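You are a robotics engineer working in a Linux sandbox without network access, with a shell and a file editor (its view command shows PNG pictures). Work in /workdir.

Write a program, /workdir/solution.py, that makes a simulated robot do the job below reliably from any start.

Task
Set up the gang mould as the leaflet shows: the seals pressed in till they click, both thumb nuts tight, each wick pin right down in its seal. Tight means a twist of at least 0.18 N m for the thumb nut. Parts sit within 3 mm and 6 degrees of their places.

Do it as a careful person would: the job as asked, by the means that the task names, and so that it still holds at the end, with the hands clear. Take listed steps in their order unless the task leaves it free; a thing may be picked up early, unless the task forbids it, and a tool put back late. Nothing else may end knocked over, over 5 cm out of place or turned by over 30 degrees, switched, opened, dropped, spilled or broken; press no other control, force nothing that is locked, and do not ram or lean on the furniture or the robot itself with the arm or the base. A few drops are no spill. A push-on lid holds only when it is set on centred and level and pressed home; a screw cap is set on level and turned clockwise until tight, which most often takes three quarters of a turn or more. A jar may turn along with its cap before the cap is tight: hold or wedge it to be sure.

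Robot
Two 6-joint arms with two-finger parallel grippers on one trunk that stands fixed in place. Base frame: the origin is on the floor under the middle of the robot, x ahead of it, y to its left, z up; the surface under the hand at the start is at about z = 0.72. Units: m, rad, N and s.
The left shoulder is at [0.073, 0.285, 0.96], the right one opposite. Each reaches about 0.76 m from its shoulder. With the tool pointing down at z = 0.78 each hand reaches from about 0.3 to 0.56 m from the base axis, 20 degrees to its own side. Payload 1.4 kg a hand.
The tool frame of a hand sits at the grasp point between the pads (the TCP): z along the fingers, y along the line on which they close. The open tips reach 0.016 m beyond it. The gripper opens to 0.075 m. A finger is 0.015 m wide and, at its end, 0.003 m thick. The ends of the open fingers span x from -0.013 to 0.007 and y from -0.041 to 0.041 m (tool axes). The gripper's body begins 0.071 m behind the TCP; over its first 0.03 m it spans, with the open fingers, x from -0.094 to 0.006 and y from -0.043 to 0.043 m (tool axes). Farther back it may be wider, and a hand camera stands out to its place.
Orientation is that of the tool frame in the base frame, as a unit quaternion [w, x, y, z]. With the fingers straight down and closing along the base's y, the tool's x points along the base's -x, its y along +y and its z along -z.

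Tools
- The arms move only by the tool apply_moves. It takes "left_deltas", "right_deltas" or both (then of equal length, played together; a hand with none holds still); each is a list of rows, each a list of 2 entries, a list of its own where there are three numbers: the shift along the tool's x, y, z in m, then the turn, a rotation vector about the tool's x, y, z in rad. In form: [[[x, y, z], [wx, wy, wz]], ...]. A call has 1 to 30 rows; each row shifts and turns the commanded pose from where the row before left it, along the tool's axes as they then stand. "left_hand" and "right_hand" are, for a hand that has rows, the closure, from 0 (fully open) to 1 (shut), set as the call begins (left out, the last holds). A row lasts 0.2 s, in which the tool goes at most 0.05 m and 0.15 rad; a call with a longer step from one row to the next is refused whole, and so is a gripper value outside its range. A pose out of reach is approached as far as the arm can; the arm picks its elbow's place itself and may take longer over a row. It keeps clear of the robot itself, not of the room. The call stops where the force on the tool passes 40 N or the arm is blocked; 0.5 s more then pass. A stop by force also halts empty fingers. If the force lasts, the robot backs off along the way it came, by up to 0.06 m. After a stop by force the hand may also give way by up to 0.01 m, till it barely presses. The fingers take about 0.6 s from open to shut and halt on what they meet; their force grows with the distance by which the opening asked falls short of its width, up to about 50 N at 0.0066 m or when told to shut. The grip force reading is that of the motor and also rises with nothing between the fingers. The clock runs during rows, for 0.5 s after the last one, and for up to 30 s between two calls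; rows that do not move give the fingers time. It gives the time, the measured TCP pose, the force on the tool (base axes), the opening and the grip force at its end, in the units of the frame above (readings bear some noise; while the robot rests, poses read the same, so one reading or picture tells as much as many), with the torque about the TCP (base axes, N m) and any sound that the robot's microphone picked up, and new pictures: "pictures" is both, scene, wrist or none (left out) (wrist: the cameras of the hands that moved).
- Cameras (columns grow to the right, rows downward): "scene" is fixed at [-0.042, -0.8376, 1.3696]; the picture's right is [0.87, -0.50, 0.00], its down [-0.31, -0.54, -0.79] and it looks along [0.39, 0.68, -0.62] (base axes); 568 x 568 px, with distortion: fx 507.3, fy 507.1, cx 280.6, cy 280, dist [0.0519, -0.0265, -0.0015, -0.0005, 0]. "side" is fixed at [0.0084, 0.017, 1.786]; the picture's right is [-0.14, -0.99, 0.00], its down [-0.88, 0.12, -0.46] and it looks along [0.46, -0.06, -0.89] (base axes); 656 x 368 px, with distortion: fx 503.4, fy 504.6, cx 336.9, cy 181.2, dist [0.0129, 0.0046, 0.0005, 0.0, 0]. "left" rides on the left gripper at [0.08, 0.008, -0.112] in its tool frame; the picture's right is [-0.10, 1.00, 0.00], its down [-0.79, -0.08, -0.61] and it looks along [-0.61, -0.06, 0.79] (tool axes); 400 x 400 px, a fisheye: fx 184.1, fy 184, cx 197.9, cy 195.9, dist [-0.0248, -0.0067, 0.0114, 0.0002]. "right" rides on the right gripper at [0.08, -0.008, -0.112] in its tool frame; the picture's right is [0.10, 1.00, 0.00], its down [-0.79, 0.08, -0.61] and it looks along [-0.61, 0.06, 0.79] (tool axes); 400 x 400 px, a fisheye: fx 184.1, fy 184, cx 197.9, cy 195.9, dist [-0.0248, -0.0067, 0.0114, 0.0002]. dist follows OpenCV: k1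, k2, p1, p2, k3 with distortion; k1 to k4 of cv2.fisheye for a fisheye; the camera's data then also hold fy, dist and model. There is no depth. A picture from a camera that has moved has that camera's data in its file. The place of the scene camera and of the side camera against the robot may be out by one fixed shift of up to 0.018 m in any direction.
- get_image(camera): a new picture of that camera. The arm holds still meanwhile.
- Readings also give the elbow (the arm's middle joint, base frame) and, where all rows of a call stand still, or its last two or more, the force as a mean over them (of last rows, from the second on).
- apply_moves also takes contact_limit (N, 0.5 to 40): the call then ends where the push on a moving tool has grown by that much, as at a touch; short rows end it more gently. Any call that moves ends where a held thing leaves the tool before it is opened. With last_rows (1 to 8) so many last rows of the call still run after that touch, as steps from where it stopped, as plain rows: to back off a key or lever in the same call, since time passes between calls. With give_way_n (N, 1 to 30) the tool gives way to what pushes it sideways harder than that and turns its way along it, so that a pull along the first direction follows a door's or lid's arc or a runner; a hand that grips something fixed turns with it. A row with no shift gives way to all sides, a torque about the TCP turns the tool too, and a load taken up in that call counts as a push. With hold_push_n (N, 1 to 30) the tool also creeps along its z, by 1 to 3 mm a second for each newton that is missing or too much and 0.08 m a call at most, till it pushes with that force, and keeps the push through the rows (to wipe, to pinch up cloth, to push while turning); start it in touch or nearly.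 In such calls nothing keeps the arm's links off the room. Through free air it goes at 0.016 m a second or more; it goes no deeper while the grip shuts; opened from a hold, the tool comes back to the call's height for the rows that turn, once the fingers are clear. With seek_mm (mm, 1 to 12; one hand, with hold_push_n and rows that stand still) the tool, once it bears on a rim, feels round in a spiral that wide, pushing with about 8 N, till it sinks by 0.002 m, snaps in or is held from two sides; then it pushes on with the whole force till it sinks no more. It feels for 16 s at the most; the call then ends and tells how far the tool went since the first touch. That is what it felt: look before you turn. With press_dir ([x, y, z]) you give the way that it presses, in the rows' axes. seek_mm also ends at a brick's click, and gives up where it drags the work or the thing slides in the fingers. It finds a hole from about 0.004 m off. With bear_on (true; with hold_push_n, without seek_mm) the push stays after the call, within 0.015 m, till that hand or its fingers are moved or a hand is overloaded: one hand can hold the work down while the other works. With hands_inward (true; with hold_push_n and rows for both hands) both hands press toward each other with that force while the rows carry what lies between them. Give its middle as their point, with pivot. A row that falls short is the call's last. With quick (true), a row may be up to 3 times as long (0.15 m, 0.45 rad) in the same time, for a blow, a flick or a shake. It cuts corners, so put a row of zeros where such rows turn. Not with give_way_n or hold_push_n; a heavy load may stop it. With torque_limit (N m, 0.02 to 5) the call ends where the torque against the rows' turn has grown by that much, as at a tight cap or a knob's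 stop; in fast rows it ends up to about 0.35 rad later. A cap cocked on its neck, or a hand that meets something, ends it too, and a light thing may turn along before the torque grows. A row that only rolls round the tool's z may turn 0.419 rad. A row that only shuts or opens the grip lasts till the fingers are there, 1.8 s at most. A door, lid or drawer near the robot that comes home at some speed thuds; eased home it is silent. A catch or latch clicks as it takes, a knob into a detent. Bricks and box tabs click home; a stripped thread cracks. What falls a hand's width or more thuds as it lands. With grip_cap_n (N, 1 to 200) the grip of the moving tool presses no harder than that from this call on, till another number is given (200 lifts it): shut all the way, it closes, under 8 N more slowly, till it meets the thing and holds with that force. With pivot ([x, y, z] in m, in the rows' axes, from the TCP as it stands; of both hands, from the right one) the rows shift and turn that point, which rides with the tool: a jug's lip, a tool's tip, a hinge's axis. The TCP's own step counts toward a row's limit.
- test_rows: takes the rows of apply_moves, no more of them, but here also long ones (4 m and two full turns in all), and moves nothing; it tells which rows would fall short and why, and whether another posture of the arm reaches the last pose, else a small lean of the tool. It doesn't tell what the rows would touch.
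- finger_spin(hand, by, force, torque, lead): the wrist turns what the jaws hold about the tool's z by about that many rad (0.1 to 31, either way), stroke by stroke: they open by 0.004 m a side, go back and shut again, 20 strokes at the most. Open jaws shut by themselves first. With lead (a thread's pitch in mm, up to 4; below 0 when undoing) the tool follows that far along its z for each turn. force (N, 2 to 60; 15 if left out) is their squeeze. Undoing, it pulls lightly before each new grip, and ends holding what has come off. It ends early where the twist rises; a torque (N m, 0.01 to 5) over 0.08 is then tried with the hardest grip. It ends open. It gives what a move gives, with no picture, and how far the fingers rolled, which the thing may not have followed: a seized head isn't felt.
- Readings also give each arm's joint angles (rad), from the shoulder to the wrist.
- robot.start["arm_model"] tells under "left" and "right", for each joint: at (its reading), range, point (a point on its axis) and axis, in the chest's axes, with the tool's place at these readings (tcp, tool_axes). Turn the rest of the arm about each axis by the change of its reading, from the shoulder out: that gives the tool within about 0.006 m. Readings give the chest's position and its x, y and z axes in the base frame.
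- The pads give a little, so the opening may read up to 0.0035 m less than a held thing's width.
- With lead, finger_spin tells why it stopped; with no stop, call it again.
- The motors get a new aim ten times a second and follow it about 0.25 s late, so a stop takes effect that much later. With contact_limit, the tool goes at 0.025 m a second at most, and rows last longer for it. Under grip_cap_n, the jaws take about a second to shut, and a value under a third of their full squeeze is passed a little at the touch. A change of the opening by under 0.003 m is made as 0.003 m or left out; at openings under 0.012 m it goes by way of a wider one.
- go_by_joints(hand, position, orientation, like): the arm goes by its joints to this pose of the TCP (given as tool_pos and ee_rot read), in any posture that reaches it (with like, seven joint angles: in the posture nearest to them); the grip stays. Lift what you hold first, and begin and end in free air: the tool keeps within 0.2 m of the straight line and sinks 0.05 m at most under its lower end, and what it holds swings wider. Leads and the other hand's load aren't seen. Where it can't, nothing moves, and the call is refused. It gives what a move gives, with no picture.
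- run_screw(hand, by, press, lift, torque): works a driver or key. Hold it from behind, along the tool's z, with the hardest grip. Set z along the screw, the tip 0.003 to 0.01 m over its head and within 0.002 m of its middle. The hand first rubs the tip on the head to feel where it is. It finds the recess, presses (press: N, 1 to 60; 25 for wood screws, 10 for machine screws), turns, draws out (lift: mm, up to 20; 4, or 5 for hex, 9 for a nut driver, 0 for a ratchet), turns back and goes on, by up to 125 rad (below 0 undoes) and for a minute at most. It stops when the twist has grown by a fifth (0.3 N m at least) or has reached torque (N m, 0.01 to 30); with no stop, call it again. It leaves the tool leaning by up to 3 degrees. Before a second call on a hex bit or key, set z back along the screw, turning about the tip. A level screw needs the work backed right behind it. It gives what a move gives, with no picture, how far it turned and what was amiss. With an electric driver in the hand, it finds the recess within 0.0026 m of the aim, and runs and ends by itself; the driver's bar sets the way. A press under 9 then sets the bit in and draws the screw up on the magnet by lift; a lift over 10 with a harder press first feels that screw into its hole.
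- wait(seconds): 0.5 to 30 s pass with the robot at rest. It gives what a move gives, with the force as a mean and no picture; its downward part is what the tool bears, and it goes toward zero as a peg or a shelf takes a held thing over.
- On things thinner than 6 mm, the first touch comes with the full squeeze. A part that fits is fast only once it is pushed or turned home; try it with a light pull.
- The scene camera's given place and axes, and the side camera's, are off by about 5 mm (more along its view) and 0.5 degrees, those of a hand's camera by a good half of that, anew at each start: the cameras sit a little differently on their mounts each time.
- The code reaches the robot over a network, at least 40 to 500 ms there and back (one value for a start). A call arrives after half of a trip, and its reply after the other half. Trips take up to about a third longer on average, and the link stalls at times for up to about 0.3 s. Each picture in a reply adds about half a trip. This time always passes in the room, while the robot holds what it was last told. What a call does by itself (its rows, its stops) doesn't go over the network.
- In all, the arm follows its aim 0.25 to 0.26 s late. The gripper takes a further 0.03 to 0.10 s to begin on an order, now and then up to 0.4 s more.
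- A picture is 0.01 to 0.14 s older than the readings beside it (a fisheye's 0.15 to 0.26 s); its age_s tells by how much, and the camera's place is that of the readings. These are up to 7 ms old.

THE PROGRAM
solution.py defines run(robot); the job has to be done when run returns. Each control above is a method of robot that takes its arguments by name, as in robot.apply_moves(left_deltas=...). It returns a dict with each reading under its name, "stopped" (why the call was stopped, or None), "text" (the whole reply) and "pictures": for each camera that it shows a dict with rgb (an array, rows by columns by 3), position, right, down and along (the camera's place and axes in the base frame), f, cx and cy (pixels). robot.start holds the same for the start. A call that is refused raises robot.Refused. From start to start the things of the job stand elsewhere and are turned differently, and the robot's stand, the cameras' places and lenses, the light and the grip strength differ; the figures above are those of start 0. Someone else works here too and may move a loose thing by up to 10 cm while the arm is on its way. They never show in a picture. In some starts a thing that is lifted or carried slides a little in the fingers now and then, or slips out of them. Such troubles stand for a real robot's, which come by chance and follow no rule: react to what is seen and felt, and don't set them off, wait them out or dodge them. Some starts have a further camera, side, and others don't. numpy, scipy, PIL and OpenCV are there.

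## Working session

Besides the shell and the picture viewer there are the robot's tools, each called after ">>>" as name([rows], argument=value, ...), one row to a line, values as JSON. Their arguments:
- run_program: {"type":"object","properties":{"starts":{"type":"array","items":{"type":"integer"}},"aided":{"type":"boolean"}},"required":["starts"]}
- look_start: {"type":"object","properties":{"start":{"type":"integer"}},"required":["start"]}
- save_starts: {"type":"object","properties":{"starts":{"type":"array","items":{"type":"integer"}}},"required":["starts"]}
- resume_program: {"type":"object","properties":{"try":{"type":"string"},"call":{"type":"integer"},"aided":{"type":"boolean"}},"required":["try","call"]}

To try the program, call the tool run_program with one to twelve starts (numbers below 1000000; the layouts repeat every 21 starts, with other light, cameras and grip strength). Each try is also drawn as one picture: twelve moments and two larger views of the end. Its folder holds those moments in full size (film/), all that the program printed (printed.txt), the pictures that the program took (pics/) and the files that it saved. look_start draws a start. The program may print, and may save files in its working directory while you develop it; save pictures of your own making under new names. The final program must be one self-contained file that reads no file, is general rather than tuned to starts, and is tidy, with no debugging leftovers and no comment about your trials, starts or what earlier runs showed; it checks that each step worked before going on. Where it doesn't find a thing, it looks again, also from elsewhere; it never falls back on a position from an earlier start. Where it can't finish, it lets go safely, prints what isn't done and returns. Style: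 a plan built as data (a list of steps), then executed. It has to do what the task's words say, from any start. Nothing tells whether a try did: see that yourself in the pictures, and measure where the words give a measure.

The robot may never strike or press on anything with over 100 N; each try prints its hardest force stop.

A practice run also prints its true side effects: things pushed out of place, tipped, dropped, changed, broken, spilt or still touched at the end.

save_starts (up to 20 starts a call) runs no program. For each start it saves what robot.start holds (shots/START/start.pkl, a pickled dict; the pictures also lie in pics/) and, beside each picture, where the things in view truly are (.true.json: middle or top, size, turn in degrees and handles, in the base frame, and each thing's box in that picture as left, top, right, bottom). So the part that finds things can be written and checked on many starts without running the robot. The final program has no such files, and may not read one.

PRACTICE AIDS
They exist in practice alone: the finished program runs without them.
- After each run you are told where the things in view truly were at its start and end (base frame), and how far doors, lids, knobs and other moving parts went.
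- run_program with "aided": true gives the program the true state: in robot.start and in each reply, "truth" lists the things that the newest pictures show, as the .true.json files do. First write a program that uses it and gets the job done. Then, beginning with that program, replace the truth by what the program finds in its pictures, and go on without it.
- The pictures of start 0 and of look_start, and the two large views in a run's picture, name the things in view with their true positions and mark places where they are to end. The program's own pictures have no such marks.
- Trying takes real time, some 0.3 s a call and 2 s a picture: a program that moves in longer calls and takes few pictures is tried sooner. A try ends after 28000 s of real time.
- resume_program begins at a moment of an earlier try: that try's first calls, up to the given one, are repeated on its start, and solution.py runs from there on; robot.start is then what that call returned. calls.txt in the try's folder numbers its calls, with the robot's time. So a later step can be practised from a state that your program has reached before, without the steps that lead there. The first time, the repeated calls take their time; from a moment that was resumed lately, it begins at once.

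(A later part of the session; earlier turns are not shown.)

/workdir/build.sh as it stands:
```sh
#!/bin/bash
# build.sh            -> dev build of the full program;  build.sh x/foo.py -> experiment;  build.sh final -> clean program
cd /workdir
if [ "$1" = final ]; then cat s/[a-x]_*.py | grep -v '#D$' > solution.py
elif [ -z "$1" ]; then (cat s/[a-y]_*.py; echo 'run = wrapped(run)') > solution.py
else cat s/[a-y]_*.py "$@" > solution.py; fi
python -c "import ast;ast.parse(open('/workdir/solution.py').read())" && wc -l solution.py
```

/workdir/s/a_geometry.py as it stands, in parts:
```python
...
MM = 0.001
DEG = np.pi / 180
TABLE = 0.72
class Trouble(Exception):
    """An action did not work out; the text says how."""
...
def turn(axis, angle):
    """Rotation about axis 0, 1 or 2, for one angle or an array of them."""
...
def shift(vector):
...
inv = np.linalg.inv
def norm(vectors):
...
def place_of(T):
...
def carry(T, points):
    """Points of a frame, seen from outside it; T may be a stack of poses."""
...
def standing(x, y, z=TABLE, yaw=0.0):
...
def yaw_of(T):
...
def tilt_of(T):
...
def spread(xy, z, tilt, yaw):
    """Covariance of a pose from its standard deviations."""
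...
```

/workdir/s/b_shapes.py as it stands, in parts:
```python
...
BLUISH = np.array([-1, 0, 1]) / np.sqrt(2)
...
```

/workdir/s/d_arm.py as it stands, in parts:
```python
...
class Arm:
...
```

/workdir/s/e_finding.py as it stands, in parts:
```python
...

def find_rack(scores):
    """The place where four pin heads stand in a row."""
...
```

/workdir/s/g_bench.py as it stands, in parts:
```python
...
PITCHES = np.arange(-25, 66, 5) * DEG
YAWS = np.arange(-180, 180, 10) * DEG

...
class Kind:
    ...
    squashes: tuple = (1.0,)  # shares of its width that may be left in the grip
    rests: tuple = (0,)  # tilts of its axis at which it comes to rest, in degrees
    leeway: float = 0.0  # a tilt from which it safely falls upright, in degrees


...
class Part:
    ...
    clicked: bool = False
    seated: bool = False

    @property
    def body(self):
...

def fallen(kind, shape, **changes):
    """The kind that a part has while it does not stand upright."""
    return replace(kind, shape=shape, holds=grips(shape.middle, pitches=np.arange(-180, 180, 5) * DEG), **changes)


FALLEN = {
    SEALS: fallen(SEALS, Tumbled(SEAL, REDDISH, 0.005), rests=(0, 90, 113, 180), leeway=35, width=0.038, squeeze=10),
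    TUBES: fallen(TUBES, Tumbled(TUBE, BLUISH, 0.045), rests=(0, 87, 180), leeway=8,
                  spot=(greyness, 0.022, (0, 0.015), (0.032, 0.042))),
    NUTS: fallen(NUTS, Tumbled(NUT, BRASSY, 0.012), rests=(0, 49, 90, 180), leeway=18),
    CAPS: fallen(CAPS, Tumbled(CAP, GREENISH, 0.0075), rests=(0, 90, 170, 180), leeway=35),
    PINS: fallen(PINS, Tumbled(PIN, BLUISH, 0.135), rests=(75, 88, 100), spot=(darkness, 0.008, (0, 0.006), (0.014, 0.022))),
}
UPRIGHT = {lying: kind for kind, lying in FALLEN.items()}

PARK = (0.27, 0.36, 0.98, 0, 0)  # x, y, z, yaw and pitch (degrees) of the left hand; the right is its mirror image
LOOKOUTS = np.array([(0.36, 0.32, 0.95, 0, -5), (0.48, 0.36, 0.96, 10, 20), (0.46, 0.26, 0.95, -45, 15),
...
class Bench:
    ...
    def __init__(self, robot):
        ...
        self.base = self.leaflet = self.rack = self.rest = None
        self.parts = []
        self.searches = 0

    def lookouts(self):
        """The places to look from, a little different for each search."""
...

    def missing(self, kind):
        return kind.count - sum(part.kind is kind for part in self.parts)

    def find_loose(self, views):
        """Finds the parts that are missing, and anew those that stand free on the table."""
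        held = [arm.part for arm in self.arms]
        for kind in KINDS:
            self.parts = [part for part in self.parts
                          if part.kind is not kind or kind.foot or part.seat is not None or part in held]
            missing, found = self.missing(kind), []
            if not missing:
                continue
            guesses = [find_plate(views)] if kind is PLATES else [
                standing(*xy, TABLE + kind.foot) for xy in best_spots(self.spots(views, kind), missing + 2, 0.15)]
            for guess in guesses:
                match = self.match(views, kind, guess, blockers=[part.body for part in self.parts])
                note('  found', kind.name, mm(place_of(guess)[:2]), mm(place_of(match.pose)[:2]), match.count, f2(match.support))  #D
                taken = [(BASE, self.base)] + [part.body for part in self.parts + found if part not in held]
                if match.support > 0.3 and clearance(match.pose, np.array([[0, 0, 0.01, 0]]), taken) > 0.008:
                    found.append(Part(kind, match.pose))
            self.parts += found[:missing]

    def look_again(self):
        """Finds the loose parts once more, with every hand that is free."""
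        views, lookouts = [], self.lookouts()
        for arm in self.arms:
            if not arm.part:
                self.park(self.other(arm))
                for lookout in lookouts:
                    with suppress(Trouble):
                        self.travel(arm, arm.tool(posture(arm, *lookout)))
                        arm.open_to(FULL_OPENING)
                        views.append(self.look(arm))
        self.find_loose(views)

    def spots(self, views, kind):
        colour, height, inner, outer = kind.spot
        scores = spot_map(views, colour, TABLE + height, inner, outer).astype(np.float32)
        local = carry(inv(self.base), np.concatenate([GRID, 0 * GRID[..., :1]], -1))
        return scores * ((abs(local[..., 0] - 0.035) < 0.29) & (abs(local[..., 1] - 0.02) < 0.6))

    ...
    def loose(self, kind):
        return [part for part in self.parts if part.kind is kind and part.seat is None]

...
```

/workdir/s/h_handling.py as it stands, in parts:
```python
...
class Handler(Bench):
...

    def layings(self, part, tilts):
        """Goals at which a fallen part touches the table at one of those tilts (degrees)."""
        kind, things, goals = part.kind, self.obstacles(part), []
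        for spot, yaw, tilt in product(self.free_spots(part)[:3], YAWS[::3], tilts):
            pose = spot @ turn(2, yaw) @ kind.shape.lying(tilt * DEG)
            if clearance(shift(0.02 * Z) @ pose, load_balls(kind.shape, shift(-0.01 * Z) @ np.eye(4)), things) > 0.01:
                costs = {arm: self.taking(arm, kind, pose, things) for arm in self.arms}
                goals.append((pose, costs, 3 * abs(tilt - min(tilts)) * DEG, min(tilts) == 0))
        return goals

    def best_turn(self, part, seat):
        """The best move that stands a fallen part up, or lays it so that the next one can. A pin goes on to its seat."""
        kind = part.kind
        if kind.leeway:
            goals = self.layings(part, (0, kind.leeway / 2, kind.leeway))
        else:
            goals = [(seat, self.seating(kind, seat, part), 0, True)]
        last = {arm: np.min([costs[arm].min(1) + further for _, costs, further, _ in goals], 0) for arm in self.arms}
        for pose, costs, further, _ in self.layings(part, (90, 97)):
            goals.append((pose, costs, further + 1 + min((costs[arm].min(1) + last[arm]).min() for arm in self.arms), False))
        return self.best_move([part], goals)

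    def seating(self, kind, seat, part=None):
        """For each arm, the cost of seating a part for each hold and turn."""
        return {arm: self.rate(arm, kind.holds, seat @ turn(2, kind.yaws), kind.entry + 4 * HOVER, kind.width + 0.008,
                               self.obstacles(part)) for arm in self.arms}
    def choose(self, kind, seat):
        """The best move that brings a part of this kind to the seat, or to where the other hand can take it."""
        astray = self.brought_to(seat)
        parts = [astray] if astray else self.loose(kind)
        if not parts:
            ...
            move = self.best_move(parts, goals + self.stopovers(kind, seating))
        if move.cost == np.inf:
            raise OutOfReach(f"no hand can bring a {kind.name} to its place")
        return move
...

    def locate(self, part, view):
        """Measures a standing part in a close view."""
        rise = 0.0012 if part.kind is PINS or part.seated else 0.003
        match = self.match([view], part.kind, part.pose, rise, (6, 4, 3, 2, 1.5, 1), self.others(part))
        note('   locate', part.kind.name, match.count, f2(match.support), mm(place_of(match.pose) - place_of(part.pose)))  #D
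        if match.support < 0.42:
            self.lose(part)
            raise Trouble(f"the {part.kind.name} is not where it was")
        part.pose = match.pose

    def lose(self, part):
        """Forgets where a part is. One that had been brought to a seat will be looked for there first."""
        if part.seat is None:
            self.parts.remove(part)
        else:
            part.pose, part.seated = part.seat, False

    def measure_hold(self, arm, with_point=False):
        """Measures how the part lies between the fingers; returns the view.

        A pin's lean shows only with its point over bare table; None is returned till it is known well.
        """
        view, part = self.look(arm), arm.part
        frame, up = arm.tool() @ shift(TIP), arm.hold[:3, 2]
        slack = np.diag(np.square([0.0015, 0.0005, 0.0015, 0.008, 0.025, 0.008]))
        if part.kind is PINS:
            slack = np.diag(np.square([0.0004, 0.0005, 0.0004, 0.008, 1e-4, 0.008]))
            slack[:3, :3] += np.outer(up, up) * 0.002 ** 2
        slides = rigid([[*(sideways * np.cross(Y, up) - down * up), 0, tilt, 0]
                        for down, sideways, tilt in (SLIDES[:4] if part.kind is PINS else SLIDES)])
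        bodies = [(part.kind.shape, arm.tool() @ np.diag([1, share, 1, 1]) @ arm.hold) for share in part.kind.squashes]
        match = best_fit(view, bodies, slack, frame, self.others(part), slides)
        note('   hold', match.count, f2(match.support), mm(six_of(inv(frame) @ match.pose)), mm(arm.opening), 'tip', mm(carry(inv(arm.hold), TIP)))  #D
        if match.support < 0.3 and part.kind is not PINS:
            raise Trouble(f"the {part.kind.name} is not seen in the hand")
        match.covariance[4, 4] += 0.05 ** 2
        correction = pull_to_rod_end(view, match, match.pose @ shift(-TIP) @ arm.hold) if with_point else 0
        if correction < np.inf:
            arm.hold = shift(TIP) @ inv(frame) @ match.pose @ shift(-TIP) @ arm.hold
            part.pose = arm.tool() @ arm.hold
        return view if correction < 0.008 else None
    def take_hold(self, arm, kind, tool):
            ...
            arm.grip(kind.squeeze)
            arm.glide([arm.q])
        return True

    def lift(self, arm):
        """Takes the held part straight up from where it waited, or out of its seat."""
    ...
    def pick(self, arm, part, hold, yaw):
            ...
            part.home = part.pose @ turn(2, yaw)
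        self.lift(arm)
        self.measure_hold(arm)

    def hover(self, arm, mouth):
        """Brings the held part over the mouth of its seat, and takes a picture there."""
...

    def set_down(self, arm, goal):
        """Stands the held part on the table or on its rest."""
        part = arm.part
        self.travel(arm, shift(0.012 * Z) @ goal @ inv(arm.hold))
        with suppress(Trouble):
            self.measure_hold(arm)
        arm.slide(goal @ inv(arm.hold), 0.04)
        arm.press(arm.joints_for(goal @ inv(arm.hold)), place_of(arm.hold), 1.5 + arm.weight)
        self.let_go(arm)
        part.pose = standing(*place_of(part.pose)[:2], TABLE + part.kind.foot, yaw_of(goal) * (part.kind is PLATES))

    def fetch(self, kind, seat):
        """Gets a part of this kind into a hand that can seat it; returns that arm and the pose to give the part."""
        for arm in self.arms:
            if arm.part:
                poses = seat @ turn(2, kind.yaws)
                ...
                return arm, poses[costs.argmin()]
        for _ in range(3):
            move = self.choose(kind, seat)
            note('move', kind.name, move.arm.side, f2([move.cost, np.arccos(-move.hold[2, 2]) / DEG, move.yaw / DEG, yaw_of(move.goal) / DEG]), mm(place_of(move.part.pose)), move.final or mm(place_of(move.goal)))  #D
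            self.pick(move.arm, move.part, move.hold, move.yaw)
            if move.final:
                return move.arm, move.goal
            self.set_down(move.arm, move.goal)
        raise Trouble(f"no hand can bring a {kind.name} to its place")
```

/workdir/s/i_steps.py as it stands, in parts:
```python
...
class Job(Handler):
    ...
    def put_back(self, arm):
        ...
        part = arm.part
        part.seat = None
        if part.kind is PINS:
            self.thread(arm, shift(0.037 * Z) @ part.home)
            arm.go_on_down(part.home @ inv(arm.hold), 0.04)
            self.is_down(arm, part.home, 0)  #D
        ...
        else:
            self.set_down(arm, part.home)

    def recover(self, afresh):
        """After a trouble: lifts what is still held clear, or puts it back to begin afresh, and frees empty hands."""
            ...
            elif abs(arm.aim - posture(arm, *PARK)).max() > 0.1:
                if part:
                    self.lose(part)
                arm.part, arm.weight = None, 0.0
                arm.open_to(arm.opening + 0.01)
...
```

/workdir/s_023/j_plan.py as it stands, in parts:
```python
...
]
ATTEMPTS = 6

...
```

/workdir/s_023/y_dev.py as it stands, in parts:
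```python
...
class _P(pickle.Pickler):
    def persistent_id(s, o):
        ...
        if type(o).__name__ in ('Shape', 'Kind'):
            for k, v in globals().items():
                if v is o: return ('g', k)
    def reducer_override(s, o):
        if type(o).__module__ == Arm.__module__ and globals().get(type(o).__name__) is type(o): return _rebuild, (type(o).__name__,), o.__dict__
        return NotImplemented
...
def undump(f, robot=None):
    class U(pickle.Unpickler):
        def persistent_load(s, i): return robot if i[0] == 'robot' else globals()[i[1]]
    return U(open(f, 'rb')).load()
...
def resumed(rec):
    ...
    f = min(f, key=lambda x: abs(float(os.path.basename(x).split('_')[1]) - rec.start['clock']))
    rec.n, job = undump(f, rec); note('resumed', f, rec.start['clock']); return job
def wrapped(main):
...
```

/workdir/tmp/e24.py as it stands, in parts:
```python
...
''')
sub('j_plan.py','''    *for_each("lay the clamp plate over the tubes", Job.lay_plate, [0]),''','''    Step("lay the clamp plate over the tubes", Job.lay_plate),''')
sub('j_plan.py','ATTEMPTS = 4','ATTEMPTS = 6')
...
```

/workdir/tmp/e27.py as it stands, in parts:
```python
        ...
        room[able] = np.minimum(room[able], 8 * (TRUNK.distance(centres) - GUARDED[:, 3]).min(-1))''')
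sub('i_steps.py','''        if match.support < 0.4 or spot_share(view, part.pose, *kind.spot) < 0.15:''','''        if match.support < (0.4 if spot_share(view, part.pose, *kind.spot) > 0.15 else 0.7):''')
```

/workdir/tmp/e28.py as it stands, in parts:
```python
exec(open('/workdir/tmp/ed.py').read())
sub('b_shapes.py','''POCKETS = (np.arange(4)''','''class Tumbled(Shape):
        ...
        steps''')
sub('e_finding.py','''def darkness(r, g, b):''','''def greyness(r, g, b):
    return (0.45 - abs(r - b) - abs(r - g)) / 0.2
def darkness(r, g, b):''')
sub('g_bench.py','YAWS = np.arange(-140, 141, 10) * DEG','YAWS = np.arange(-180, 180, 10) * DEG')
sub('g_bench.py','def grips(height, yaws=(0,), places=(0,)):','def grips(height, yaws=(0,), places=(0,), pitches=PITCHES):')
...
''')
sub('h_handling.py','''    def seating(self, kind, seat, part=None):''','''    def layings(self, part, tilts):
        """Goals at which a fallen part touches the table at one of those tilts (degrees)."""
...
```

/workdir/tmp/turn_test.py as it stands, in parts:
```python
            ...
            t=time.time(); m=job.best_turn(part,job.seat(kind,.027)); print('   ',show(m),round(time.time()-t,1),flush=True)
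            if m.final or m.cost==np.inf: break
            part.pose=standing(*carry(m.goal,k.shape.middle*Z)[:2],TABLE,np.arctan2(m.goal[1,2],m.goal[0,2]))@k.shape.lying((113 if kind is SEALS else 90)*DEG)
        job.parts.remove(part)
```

View /workdir/tmp/a.png

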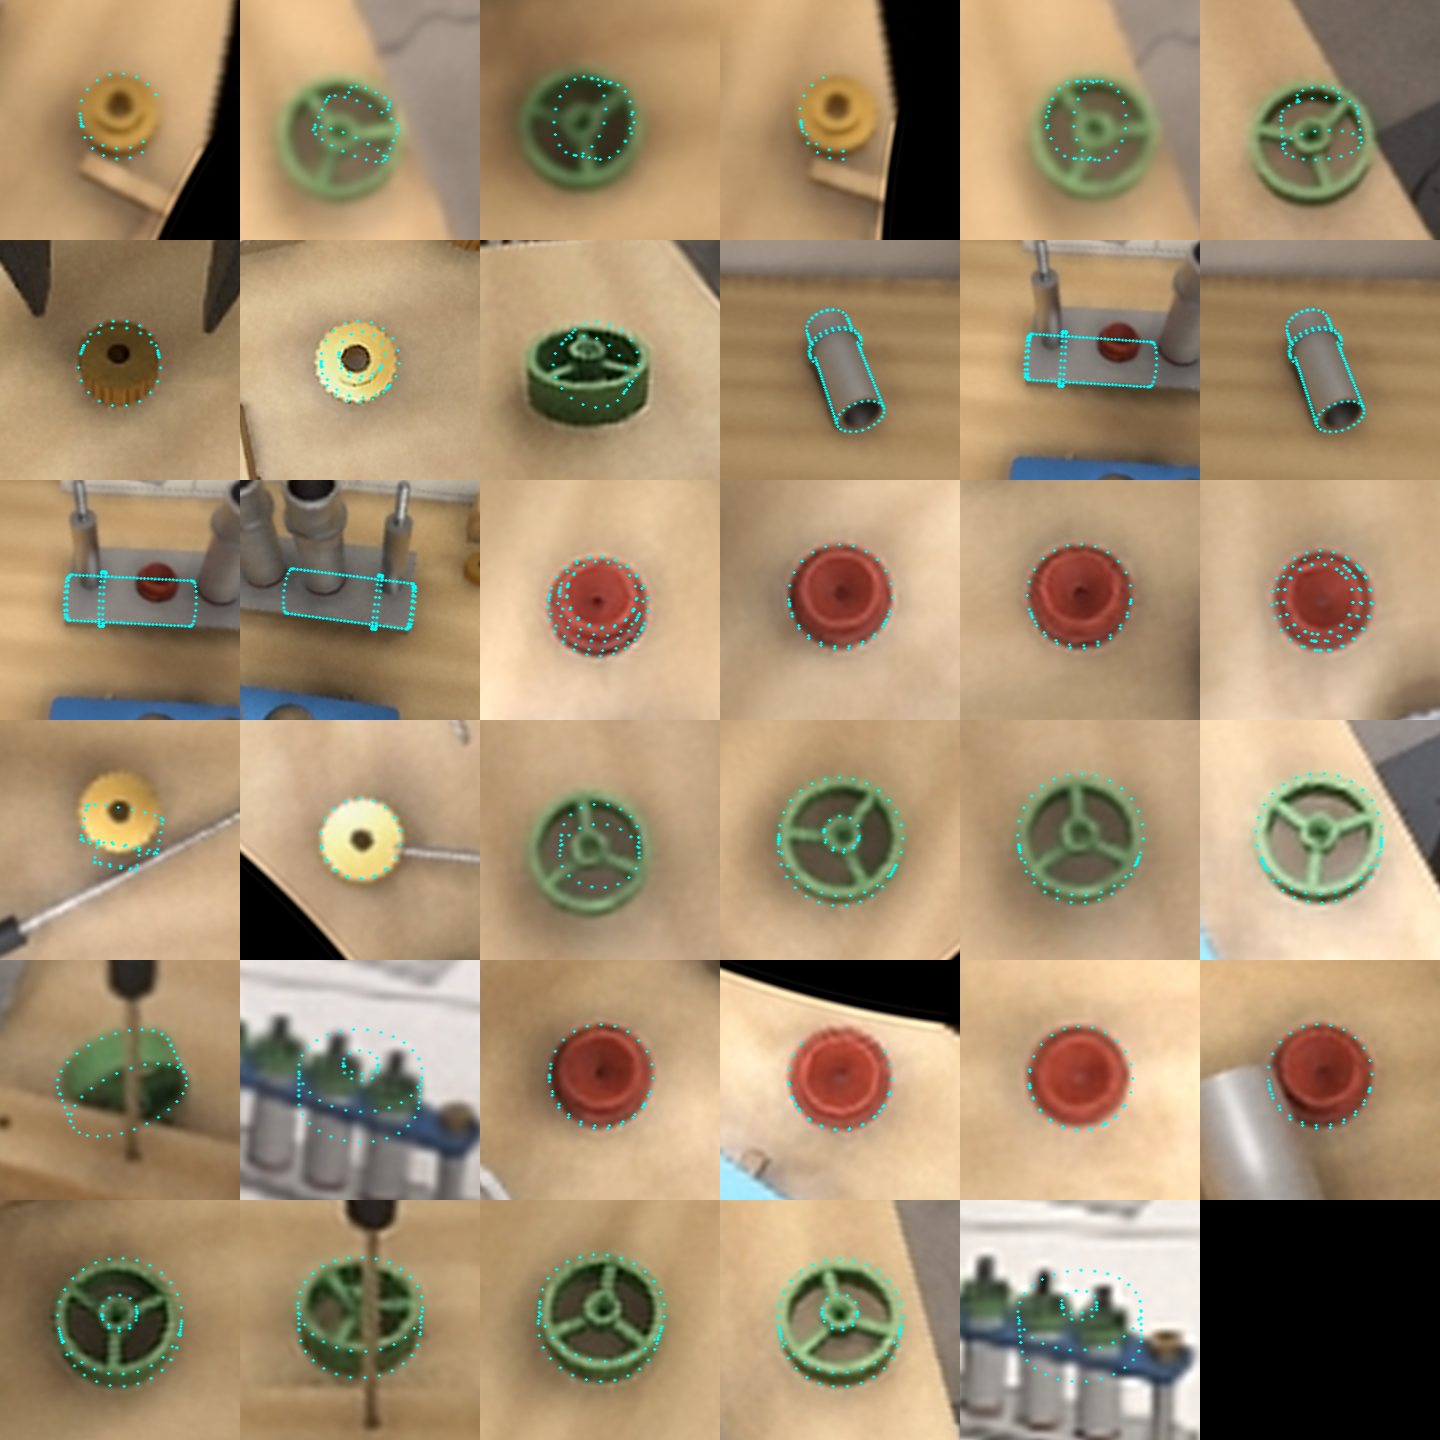

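```bash
cd /workdir; cp -r s s_026; cat > tmp/e29.py <<'EOF'
exec(open('/workdir/tmp/ed.py').read())
# ---- finding
sub('e_finding.py','''def find_rack(scores):''','''def fit_tumbled(views, shape, pose, scales, blockers):
    """Fits a part that may lie any way up."""
    frame = shift(carry(pose, shape.middle * Z))
    match = fit(views, [(shape, pose)], spread(0.005, 0.0025, 0.06, 0.1), scales, frame, blockers)
    match.pose = match.pose @ inv(frame) @ pose
    return match


def find_lying(views, shape, tilt, foot, along, blockers):
    """Fits a part that rests at that tilt on the floor near `foot`, turned any way and `along` off at the most."""
    length = shape.solids[:, 6].max()
    yaws = np.linspace(0, 2 * np.pi, 2 * int((length + 0.01) * np.sin(tilt) / 0.0024) or 1, endpoint=False)
    offsets = list(product(np.linspace(-along, along, 5 + 2 * int(along / 0.012)), np.arange(-8, 9, 4) * MM, [0]))
    trials = standing(*foot, yaws)[:, None] @ shift(offsets) @ shape.lying(tilt)
    scores = contrast(views, shape.skin, trials.reshape(-1, 4, 4), min(shape.solids[:, 4].min(), 3 * MM), 200)
    k, j = np.unravel_index(scores.argmax(), trials.shape[:2])
    starts = [trials[k, j]]
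    if len(yaws) > 1:
        middle = shift(carry(trials[k, j], length / 2 * Z))
        starts.append(middle @ turn(2, np.pi) @ inv(middle) @ trials[k, j])
    return max((fit_tumbled(views, shape, start, (4, 3, 2, 1.5, 1), blockers) for start in starts),
               key=lambda match: match.support)


def find_rack(scores):''')
# ---- bench
sub('g_bench.py','''    rests: tuple = (0,)  # tilts of its axis at which it comes to rest, in degrees
''','''    rests: tuple = (0,)  # tilts of its axis at which it comes to rest, in degrees; first that on its side
''')
sub('g_bench.py','''    seated: bool = False
''','''    seated: bool = False
    doubtful: bool = False  # it may lie another way up than its pose tells
''')
between('g_bench.py','def fallen(kind','PARK = ','''def fallen(kind, shape, **changes):
    """The kind that a part has while it does not stand upright."""
    return replace(kind, shape=shape, holds=grips(shape.middle, pitches=ALL_PITCHES), foot=0.0, exit=0.012, **changes)


FALLEN = {
    SEALS: fallen(SEALS, Tumbled(SEAL, REDDISH, 0.005), rests=(113, 0, 90, 180), leeway=35, width=0.038, squeeze=10),
    TUBES: fallen(TUBES, Tumbled(TUBE, BLUISH, 0.05), rests=(87, 0, 180), leeway=8,
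                  spot=(greyness, 0.022, (0, 0.015), (0.032, 0.042))),
    NUTS: fallen(NUTS, Tumbled(NUT, BRASSY, 0.012), rests=(90, 0, 49, 180), leeway=18),
    CAPS: fallen(CAPS, Tumbled(CAP, GREENISH, 0.0075), rests=(90, 0, 170, 180), leeway=35),
    PINS: fallen(PINS, Tumbled(PIN, BLUISH, 0.135), rests=(88, 75, 100), spot=(darkness, 0.008, (0, 0.006), (0.014, 0.022))),
}
UPRIGHT = {lying: kind for kind, lying in FALLEN.items()}

''')
sub('g_bench.py','''YAWS = np.arange''','''ALL_PITCHES = np.arange(-180, 180, 5) * DEG
YAWS = np.arange''')
sub('g_bench.py','''        self.parts = []
        self.searches = 0
''','''        self.parts = []
        self.mirages = []  # places where a part seemed to be, but was not
        self.searches = 0
''')
between('g_bench.py','    def missing(self, kind):','    def look_again','''    def missing(self, kind):
        return kind.count - sum(part.kind.name == kind.name for part in self.parts)

    def find_standing(self, views, kind):
        """The parts of this kind that seem to stand upright, the likeliest first."""
        guesses = [find_plate(views)] if kind is PLATES else [
            standing(*xy, TABLE + kind.foot) for xy in best_spots(self.spots(views, kind), self.missing(kind) + 2, 0.15)]
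        matches = [self.match(views, kind, guess, blockers=[part.body for part in self.parts]) for guess in guesses]
        for match in matches: note('  found', kind.name, mm(place_of(match.pose)[:2]), match.count, f2(match.support))  #D
        return [Part(kind, match.pose) for match in sorted(matches, key=lambda match: -match.support) if match.support > 0.48]

    def find_fallen(self, views, kind):
        """The parts of this kind that seem to lie on the table, the base or the plate, the likeliest first."""
        lying, found, floors = FALLEN[kind], [], self.floor(GRID)
        for rise in (0, 0.018) + (0.104,) * bool(floors.max() > TABLE + 0.1):
            scores = self.spots(views, lying, rise) * (abs(floors - TABLE - rise) < 0.005) * (kind is not TUBES or not rise)
            for place in self.mirages:
                scores[norm(GRID - place[:2]) < 0.025] *= 0.6
            for xy in best_spots(scores, kind.count + 2, 0.2):
                foot, height = np.r_[xy, self.floor(xy)], lying.spot[1] * Z
                near = sorted((view for view in views if view.shows(view.project(foot + height))),
                              key=lambda view: norm(view.eye - foot))[:5]
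                match = max((find_lying(near, lying.shape, tilt * DEG, foot, 0.04 if kind is TUBES else 0.008, self.obstacles())
                             for tilt in lying.rests), key=lambda match: match.support)
                found.append((scores[norm(GRID - xy) < MM].max() + 0.5 * match.support, Part(lying, match.pose, doubtful=True)))
                note('  lying', kind.name, mm(foot), f2([found[-1][0], match.support, tilt_of(match.pose) / DEG]))  #D
        return [part for _, part in sorted(found, key=lambda pair: -pair[0])]

    def floor(self, xy):
        """The height of the table, the base or the plate at these places."""
        heights = np.full(xy.shape[:-1], TABLE)
        for shape, pose in [(BASE, self.base)] + [part.body for part in self.parts if part.kind is PLATES]:
            _, _, hx, hy, _, _, top = shape.solids[0]
            over = (abs((xy - pose[:2, 3]) @ pose[:2, :2]) < [hx, hy]).all(-1)
            heights = np.where(over, pose[2, 3] + top, heights)
        return heights

    def find_loose(self, views):
        """Finds the parts that are missing, and anew those that are free. One that is at a new place is doubtful."""
        held, first = [arm.part for arm in self.arms], not any(part.kind in (SEALS, CAPS) for part in self.parts)
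        for kind in KINDS:
            before = [part for part in self.loose(kind) if not part.kind.foot and part not in held]
            self.parts = [part for part in self.parts if part not in before]
            for search in (self.find_standing, self.find_fallen)[:1 + (kind in FALLEN)]:
                for part in search(views, kind) if self.missing(kind) else ():
                    taken = self.fixtures()[:2] + [other.body for other in self.parts if other not in held]
                    core = np.array([[0, 0, part.kind.shape.solids[0, 5:].mean(), 0]])
                    if self.missing(kind) and clearance(part.pose, core, taken) > 0.003:
                        known = any(old.kind is kind and not old.doubtful and norm(place_of(old.pose - part.pose)) < 0.008
                                    for old in before)
                        part.doubtful |= not (first or known or kind.foot)
                        self.parts.append(part)

''')
sub('g_bench.py','''    def spots(self, views, kind):
        colour, height, inner, outer = kind.spot
        scores = spot_map(views, colour, TABLE + height, inner, outer)''','''    def spots(self, views, kind, rise=0.0):
        colour, height, inner, outer = kind.spot
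        scores = spot_map(views, colour, TABLE + rise + height, inner, outer)''')
sub('g_bench.py','''if part.kind is kind and part.seat is None]''','''if part.kind.name == kind.name and part.seat is None]''')
# ---- handling
between('h_handling.py','    def layings(self','    def seating(self','''    def layings(self, part, tilts):
        """Goals at which a fallen part touches the table at one of those tilts (degrees), the first being the best."""
        kind, things, goals = part.kind, self.obstacles(part), []
        for spot, tilt in product(self.free_spots(part)[:3], tilts):
            for yaw in YAWS[::3] if tilt else [0]:
                pose = spot @ turn(2, yaw) @ kind.shape.lying(tilt * DEG)
                if clearance(shift(0.015 * Z) @ pose, load_balls(kind.shape, np.eye(4)), things) > 0.012:
                    costs = {arm: self.taking(arm, kind, pose, things) for arm in self.arms}
                    goals.append((pose, costs, 3 * abs(tilt - tilts[0]) * DEG, False))
        return goals

    def best_turn(self, part, seat):
        """The best move that stands a fallen part up, or lays it so that the next one can. A pin goes on to its seat."""
        kind, side = part.kind, part.kind.rests[0]
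        if kind.leeway:
            goals = self.layings(part, (0, kind.leeway / 2, kind.leeway))
        else:
            awkward = np.where((ALL_PITCHES < 0) | (ALL_PITCHES > PITCHES[-1]), np.inf, 0)[:, None]
            goals = [(seat, {arm: costs + awkward for arm, costs in self.seating(kind, seat, part).items()}, 0, True)]
        last = {arm: np.min([costs[arm].min(1) + further for _, costs, further, _ in goals], 0) for arm in self.arms}
        for pose, costs, further, _ in self.layings(part, (side, side + 7)[:1 + bool(kind.leeway)]):
            goals.append((pose, costs, further + 1 + min((costs[arm].min(1) + last[arm]).min() for arm in self.arms), False))
        return self.best_move([part], goals)

''')
between('h_handling.py','''        astray = self.brought_to(seat)
''','''        if move.cost == np.inf:
            raise OutOfReach''','''        for part in self.loose(kind):
            if part.doubtful:
                self.inspect(part)
        astray = self.brought_to(seat)
        parts = [astray] if astray else self.loose(kind)
        if not parts:
            raise Trouble(f"no {kind.name} is in sight")
        lying = [part for part in parts if part.kind is not kind]
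        if lying:
            move = self.best_turn(lying[0], seat)
        else:
            seating = self.seating(kind, seat, astray)
            goals = [(seat, seating, 0, True)]
            move = self.best_move(parts, goals)
            if move.cost > 2.2 and not kind.foot and not astray:
                move = self.best_move(parts, goals + self.stopovers(kind, seating))
''')
sub('h_handling.py','''        """The best move that brings a part of this kind to the seat, or to where the other hand can take it."""''',
'''        """The best move that brings a part of this kind to the seat, or nearer to that. A fallen part comes first."""''')
between('h_handling.py','    def locate(self','    def lose(self','''    def locate(self, part, view):
        """Measures a part in a close view."""
        scales, lying = (6, 4, 3, 2, 1.5, 1), part.kind in UPRIGHT
        if lying:
            match = fit_tumbled([view], *part.body, scales, self.others(part))
        else:
            rise = 0.0012 if part.kind is PINS or part.seated else 0.003
            match = self.match([view], part.kind, part.pose, rise, scales, self.others(part))
        note('   locate', part.kind.name, match.count, f2(match.support), mm(place_of(match.pose) - place_of(part.pose)))  #D
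        if match.support < (0.3 if lying else 0.42):
            self.lose(part)
            raise Trouble(f"the {part.kind.name} is not where it was")
        part.pose = match.pose

    def close_views(self, part, count):
        """Slanting views of a part from close by and from different sides."""
        middle = carry(part.pose, FALLEN.get(part.kind, part.kind).shape.middle * Z)
        holds = shift(0.035 * Z) @ grips(0.01, pitches=np.arange(10, 51, 10) * DEG)
        poses = standing(*middle, YAWS)
        costs = {arm: self.rate(arm, holds, poses, 0.02, FULL_OPENING, self.obstacles()) for arm in self.arms}
        arm = min(self.arms, key=lambda arm: costs[arm].min())
        if costs[arm].min() == np.inf:
            raise Trouble(f"no hand gets near the {part.kind.name}")
        self.park(self.other(arm))
        for _ in range(count):
            k, j = np.unravel_index(costs[arm].argmin(), costs[arm].shape)
            costs[arm] += 2 * np.exp(-((YAWS - YAWS[j]) / 0.6) ** 2)
            arm.open_to(FULL_OPENING)
            self.travel(arm, poses[j] @ inv(holds[k]))
            yield self.look(arm)

    def inspect(self, part):
        """Finds out which way up a part lies."""
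        lying, supports = FALLEN.get(part.kind, part.kind), []
        for view in self.close_views(part, 2):
            xy = carry(part.pose, lying.shape.middle * Z)[:2]
            matches = [find_lying([view], lying.shape, tilt * DEG, np.r_[xy, self.floor(xy)], 0.008, self.others(part))
                       for tilt in lying.rests]
            supports.append([match.support for match in matches])
        best = np.mean(supports, 0).argmax()
        note('inspect', lying.name, lying.rests, f2(supports))  #D
        part.kind, part.pose, part.doubtful = lying, matches[best].pose, False
        if np.mean(supports, 0)[best] < 0.3:
            self.mirages.append(xy)
            self.lose(part)
            raise Trouble(f"the {lying.name} is not where it seemed to be")
        if lying.rests[best] == 0:
            part.kind, part.pose = UPRIGHT[lying], standing(*place_of(part.pose))

''')
sub('h_handling.py','''        if part.seat is None:
            self.parts.remove(part)
        else:''','''        if part.seat is None or norm(place_of(part.pose - part.seat)[:2]) > 0.04:
            self.parts.remove(part)
        else:''')
sub('h_handling.py','One that had been brought to a seat will be','One that was lost at its seat will be')
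sub('h_handling.py','''        self.lift(arm)
        self.measure_hold(arm)
''','''        self.lift(arm)
        if kind not in UPRIGHT:
            self.measure_hold(arm)
''')
between('h_handling.py','    def set_down(self','    def fetch(self','''    def set_down(self, arm, goal):
        """Puts the held part down on the table or on its rest."""
        part = arm.part
        self.travel(arm, shift(0.012 * Z) @ goal @ inv(arm.hold))
        if part.kind not in UPRIGHT:
            with suppress(Trouble):
                self.measure_hold(arm)
        arm.slide(goal @ inv(arm.hold), 0.04)
        arm.press(arm.joints_for(goal @ inv(arm.hold)), place_of(arm.hold), 1.5 + arm.weight)
        self.let_go(arm)
        part.doubtful = part.kind in UPRIGHT
        if not part.doubtful:
            part.pose = standing(*place_of(part.pose)[:2], goal[2, 3], yaw_of(goal) * (part.kind is PLATES))

''')
sub('h_handling.py','''        for _ in range(3):
            move = self.choose''','''        for _ in range(6):
            move = self.choose''')
sub('h_handling.py','''            if move.final:
                return''','''            if move.final:
                move.part.kind = kind
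                return''')
sub('h_handling.py','''move.final or mm(place_of(move.goal)))  #D''','''move.final or (mm(place_of(move.goal)), f2([tilt_of(move.part.pose) / DEG, tilt_of(move.goal) / DEG])))  #D''')
sub('i_steps.py','''        part.seat = None
        if part.kind is PINS:''','''        part.seat = None
        if tilt_of(part.home) > 0.3:
            part.kind = FALLEN.get(part.kind, part.kind)
        if part.kind is PINS:''')
sub('i_steps.py','''            self.set_down(arm, part.home)
''','''            self.set_down(arm, part.home)
            part.doubtful = part.kind is not PLATES
''')
sub('i_steps.py','''            arm.glide([arm.q])
            if part and abs''','''            arm.glide([arm.q])
            if abs(arm.aim - posture(arm, *PARK)).max() > 0.1:
                arm.setbacks.append(arm.tool())
            if part and abs''')
sub('i_steps.py','''                if part:
                    self.lose(part)''','''                if part:
                    part.pose = arm.tool() @ arm.hold
                    self.lose(part)''')
sub('y_dev.py','''            for k, v in globals().items():
                if v is o: return ('g', k)
''','''            for k, v in globals().items():
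                if v is o: return ('g', k)
            if o in UPRIGHT: return ('f', UPRIGHT[o].name.upper() + 'S')
''')
sub('y_dev.py',"return robot if i[0] == 'robot' else globals()[i[1]]","return robot if i[0] == 'robot' else FALLEN[globals()[i[1]]] if i[0] == 'f' else globals()[i[1]]")
sub('y_dev.py',"note('resumed', f, rec.start['clock']); return job","note('resumed', f, rec.start['clock']); job.__dict__.setdefault('mirages', []); [a.__dict__.setdefault('setbacks', []) for a in job.arms]; return job")
sub('j_plan.py','ATTEMPTS = 6','ATTEMPTS = 10')
EOF
python tmp/e29.py && ./build.sh && sed -i 's/(113 if kind is SEALS else 90)/k.rests[0]/; s/if m.final or m.cost==np.inf: break/if m.final or m.cost==np.inf or tilt_of(m.goal)<.7: break/' tmp/turn_test.py && python tmp/turn_test.py
```

```text
2113 solution.py
nut 180 (0.4, -0.3) 0
    r c11.7 th145 pick(-90,-34,0) put(59,48) t97 [349.0, 184.7] 13.3
    l c4.6 th65 pick(59,-24,0) put(0,47) t18 [411.3, 195.0] 12.9
cap 180 (0.4, -0.3) 0
    r c10.4 th150 pick(-90,-29,0) put(45,51) t97 [351.3, 188.6] 12.3
    l c3.7 th85 pick(59,-4,0) put(0,50) t35 [410.7, 195.0] 12.9
seal 180 (0.4, 0.3) 0
    l c10.2 th-135 pick(29,45,0) put(15,-19) t113 [419.0, 197.3] 13.1
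    l c6.1 th-65 pick(36,47,-9) put(30,-30) t35 [297.5, 196.4] 13.6
tube 87 (0.45, 0.3) 0
    l c5.0 th90 pick(0,3,0) put(0,3) t87 [305.1, 195.0] 13.9
    l c4.0 th70 pick(-3,-16,-9) put(-59,62) t8 [411.5, 201.0] 14.1
tube 87 (0.45, 0.3) 180
    l c4.6 th-35 pick(0,52,0) put(30,-26) t8 [301.0, 198.5] 13.7
tube 87 (0.62, 0.3) 90
    l c4.3 th70 pick(83,-15,-19) put(-59,62) t8 [411.5, 201.0] 13.9
tube 87 (0.68, 0.37) -10
    l c6.4 th120 pick(-21,30,19) put(0,33) t87 [365.1, 195.0] 13.5
    l c4.1 th70 pick(-3,-16,-9) put(-59,62) t8 [411.5, 201.0] 13.0
pin 88 (0.45, -0.3) 180
    r c6.0 th-75 pick(0,13,0) put(122,12) t88 [227.5, 311.8] 1.4
    l c4.3 th65 pick(-59,-22,0) put(-40,65) t0 [475.0, -8.0] 1.4
pin 88 (0.5, -0.3) 90
    r c6.5 th110 pick(93,21,-9) put(59,22) t88 [227.5, 78.2] 1.4
    l c4.4 th65 pick(59,-22,0) put(-40,65) t0 [475.0, -8.0] 1.4
nut 49 (0.4, -0.3) 0
    r c1.3 th50 pick(0,1,0) put(51,41) t9 [354.1, 193.4] 13.9
```

```bash
cd /workdir; cat > x/exp_turn.py <<'EOF'
def known(job, part, tilts, label, n=3):
    lying = FALLEN.get(part.kind, part.kind)
    for view in job.close_views(part, n):
        xy = carry(part.pose, lying.shape.middle * Z)[:2]
        ms = [find_lying([view], lying.shape, t * DEG, np.r_[xy, TABLE], 0.016, job.others(part)) for t in tilts]
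        m = max(ms, key=lambda m: m.support)
        note('LABEL', len(LOG) - 1, lying.name, label, mm(xy), f2([x.support for x in ms]), f2(tilt_of(m.pose) / DEG))
        part.kind, part.pose = lying, m.pose
    part.doubtful = False
def do(job, move):
    note('move', move.part.kind.name, move.arm.side, f2([move.cost, np.arccos(-move.hold[2, 2]) / DEG, tilt_of(move.part.pose) / DEG, tilt_of(move.goal) / DEG]), mm(place_of(move.goal)))
    if move.cost == np.inf: raise Trouble('inf')
    job.pick(move.arm, move.part, move.hold, move.yaw); job.set_down(move.arm, move.goal)
def over(job, kind):
    try:
        part = min(job.loose(kind), key=lambda p: norm(place_of(p.pose)[:2] - [0.36, 0])); k = FALLEN[kind]; side = k.rests[0]
        known(job, part, (0,), 0)
        part.pose = standing(*place_of(part.pose)[:2])
        flip = job.layings(part, (180, 165, 150) if kind is not SEALS else (180, 165, 150, 140))
        last = {arm: np.min([c[arm].min(1) + f for _, c, f, _ in flip], 0) for arm in job.arms}
        goals = [(p, c, f + (kind is not TUBES) * min((c[a].min(1) + last[a]).min() for a in job.arms), False) for p, c, f, _ in job.layings(part, (90, 84))]
        do(job, job.best_move([part], goals))
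        known(job, part, [t for t in k.rests if 40 < t < 130], 90)
        if kind is not TUBES:
            do(job, job.best_move([part], flip))
            known(job, part, [t for t in k.rests if t > 130], 180, 4)
            do(job, job.best_turn(part, job.seat(kind, 0)))
            known(job, part, [t for t in k.rests if 40 < t < 130], 90, 2)
        for _ in range(3):
            move = job.best_turn(part, job.seat(kind, 0)); do(job, move)
            if tilt_of(move.goal) < 0.7: break
            known(job, part, [t for t in k.rests if 40 < t < 130], 90, 2)
        known(job, part, (0,), 0, 2)
        part.kind, part.pose = kind, standing(*place_of(part.pose)[:2])
    except Trouble as t:
        note('TROUBLE', kind.name, t)
        for a in job.arms:
            a.part = None; a.weight = 0; a.open_to(0.075); a.glide([a.q]); a.slide(shift(0.04 * Z) @ a.tool())
PLAN[1:] = [Step('turn', over, (kind,)) for kind in (NUTS, CAPS, SEALS, TUBES)]
run = wrapped(run)
EOF
./build.sh x/exp_turn.py
```

```text
2152 solution.py
```

>>> run_program(starts=[10,2,9], aided=true)

```text
start 10: the program ran to its end; ended at 669 s after 223 calls; force stops 0; side effects: gm tube1 on the floor; picture: runs/026_start10/film.png
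truly, at the start (base frame, m): mould tube middle [0.354, -0.032, 0.772], turned 93.0 degrees; centring cap middle [0.465, -0.401, 0.729], turned 177.0 degrees; wick pin middle [0.659, -0.316, 0.797], turned -90.0 degrees; mould tube middle [0.529, 0.338, 0.772], turned 36.0 degrees; centring cap middle [0.354, -0.102, 0.729], turned -27.0 degrees; wick pin middle [0.659, -0.362, 0.797], turned -90.0 degrees; mould tube middle [0.647, 0.321, 0.772], turned -2.0 degrees; centring cap middle [0.466, -0.313, 0.729], turned 128.0 degrees; wick pin middle [0.66, -0.407, 0.797], turned -90.0 degrees; mould tube middle [0.637, 0.155, 0.772], turned -143.0 degrees; centring cap middle [0.446, -0.518, 0.729], turned -41.0 degrees; wick pin middle [0.661, -0.454, 0.797], turned -90.0 degrees; clamp plate middle [0.44, -0.085, 0.736], turned -90.0 degrees; tip seal middle [0.406, 0.118, 0.729], turned -67.0 degrees; tip seal middle [0.386, 0.276, 0.729], turned -130.0 degrees; tip seal middle [0.507, 0.154, 0.729], turned -84.0 degrees
truly, at the end (base frame, m): mould tube middle [0.481, -0.059, 0.022], turned 102.0 degrees; centring cap middle [0.465, -0.401, 0.729], turned 177.0 degrees; wick pin middle [0.659, -0.316, 0.797], turned -90.0 degrees; mould tube middle [0.529, 0.338, 0.772], turned 36.0 degrees; centring cap middle [0.363, 0.186, 0.729], turned 106.0 degrees; wick pin middle [0.659, -0.362, 0.797], turned -90.0 degrees; mould tube middle [0.647, 0.321, 0.772], turned -2.0 degrees; centring cap middle [0.466, -0.313, 0.729], turned 128.0 degrees; wick pin middle [0.66, -0.407, 0.797], turned -90.0 degrees; mould tube middle [0.637, 0.155, 0.772], turned -143.0 degrees; centring cap middle [0.446, -0.518, 0.729], turned -41.0 degrees; wick pin middle [0.661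, -0.454, 0.797], turned -90.0 degrees; clamp plate middle [0.44, -0.085, 0.736], turned -90.0 degrees; tip seal middle [0.344, 0.124, 0.729], turned 46.0 degrees; tip seal middle [0.386, 0.276, 0.729], turned -130.0 degrees; tip seal middle [0.507, 0.154, 0.729], turned -84.0 degrees

start 2: the program ran to its end; ended at 644 s after 225 calls; force stops 0; side effects: none; picture: runs/026_start2/film.png
truly, at the start (base frame, m): mould tube middle [0.487, 0.451, 0.772], turned -102.0 degrees; centring cap middle [0.321, -0.049, 0.729], turned 83.0 degrees; wick pin middle [0.609, -0.216, 0.797], turned -90.0 degrees; mould tube middle [0.622, 0.249, 0.772], turned 61.0 degrees; centring cap middle [0.387, -0.374, 0.729], turned 105.0 degrees; wick pin middle [0.609, -0.262, 0.797], turned -90.0 degrees; mould tube middle [0.34, 0.42, 0.772], turned -29.0 degrees; centring cap middle [0.382, -0.197, 0.729], turned -160.0 degrees; wick pin middle [0.61, -0.307, 0.797], turned -90.0 degrees; mould tube middle [0.63, 0.389, 0.772], turned -48.0 degrees; centring cap middle [0.536, -0.41, 0.729], turned -87.0 degrees; wick pin middle [0.611, -0.354, 0.797], turned -90.0 degrees; clamp plate middle [0.39, 0.015, 0.736], turned -90.0 degrees; tip seal middle [0.32, 0.188, 0.729], turned -23.0 degrees; tip seal middle [0.328, 0.274, 0.729], turned -129.0 degrees; tip seal middle [0.524, 0.249, 0.729], turned -99.0 degrees
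truly, at the end (base frame, m): mould tube middle [0.487, 0.451, 0.772], turned -102.0 degrees; centring cap middle [0.315, 0.051, 0.729], turned 103.0 degrees; wick pin middle [0.609, -0.217, 0.797], turned -92.0 degrees; mould tube middle [0.622, 0.249, 0.772], turned 61.0 degrees; centring cap middle [0.387, -0.374, 0.729], turned 105.0 degrees; wick pin middle [0.609, -0.262, 0.797], turned -90.0 degrees; mould tube middle [0.34, 0.42, 0.772], turned -29.0 degrees; centring cap middle [0.382, -0.197, 0.729], turned -160.0 degrees; wick pin middle [0.61, -0.307, 0.797], turned -90.0 degrees; mould tube middle [0.63, 0.389, 0.772], turned -48.0 degrees; centring cap middle [0.536, -0.41, 0.729], turned -87.0 degrees; wick pin middle [0.611, -0.354, 0.797], turned -90.0 degrees; clamp plate middle [0.39, 0.015, 0.736], turned -90.0 degrees; tip seal middle [0.374, -0.264, 0.729], turned 93.0 degrees; tip seal middle [0.328, 0.274, 0.729], turned -129.0 degrees; tip seal middle [0.524, 0.249, 0.729], turned -99.0 degrees

start 9: the program ran to its end; ended at 378 s after 119 calls; force stops 0; side effects: none; picture: runs/026_start9/film.png
truly, at the start (base frame, m): mould tube middle [0.404, 0.394, 0.772], turned 115.0 degrees; centring cap middle [0.636, -0.354, 0.729], turned 35.0 degrees; wick pin middle [0.559, -0.266, 0.797], turned -90.0 degrees; mould tube middle [0.335, 0.217, 0.772], turned -16.0 degrees; centring cap middle [0.486, -0.396, 0.729], turned -82.0 degrees; wick pin middle [0.559, -0.312, 0.797], turned -90.0 degrees; mould tube middle [0.5, 0.3, 0.772], turned -168.0 degrees; centring cap middle [0.263, -0.065, 0.729], turned -88.0 degrees; wick pin middle [0.56, -0.357, 0.797], turned -90.0 degrees; mould tube middle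 [0.689, 0.257, 0.772], turned 151.0 degrees; centring cap middle [0.402, -0.477, 0.729], turned 43.0 degrees; wick pin middle [0.561, -0.404, 0.797], turned -90.0 degrees; clamp plate middle [0.34, -0.035, 0.736], turned -90.0 degrees; tip seal middle [0.266, 0.09, 0.729], turned -69.0 degrees; tip seal middle [0.306, 0.341, 0.729], turned 119.0 degrees; tip seal middle [0.468, 0.211, 0.729], turned -86.0 degrees
truly, at the end (base frame, m): mould tube middle [0.404, 0.394, 0.772], turned 115.0 degrees; centring cap middle [0.636, -0.354, 0.729], turned 35.0 degrees; wick pin middle [0.559, -0.266, 0.797], turned -90.0 degrees; mould tube middle [0.335, 0.217, 0.772], turned -17.0 degrees; centring cap middle [0.486, -0.396, 0.729], turned -82.0 degrees; wick pin middle [0.559, -0.312, 0.797], turned -90.0 degrees; mould tube middle [0.5, 0.3, 0.772], turned -168.0 degrees; centring cap middle [0.272, -0.159, 0.729], turned -75.0 degrees; wick pin middle [0.56, -0.357, 0.797], turned -90.0 degrees; mould tube middle [0.689, 0.257, 0.772], turned 151.0 degrees; centring cap middle [0.402, -0.477, 0.729], turned 43.0 degrees; wick pin middle [0.561, -0.404, 0.797], turned -90.0 degrees; clamp plate middle [0.34, -0.035, 0.736], turned -90.0 degrees; tip seal middle [0.269, 0.099, 0.729], turned -79.0 degrees; tip seal middle [0.306, 0.341, 0.729], turned 119.0 degrees; tip seal middle [0.468, 0.211, 0.729], turned -86.0 degrees
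```

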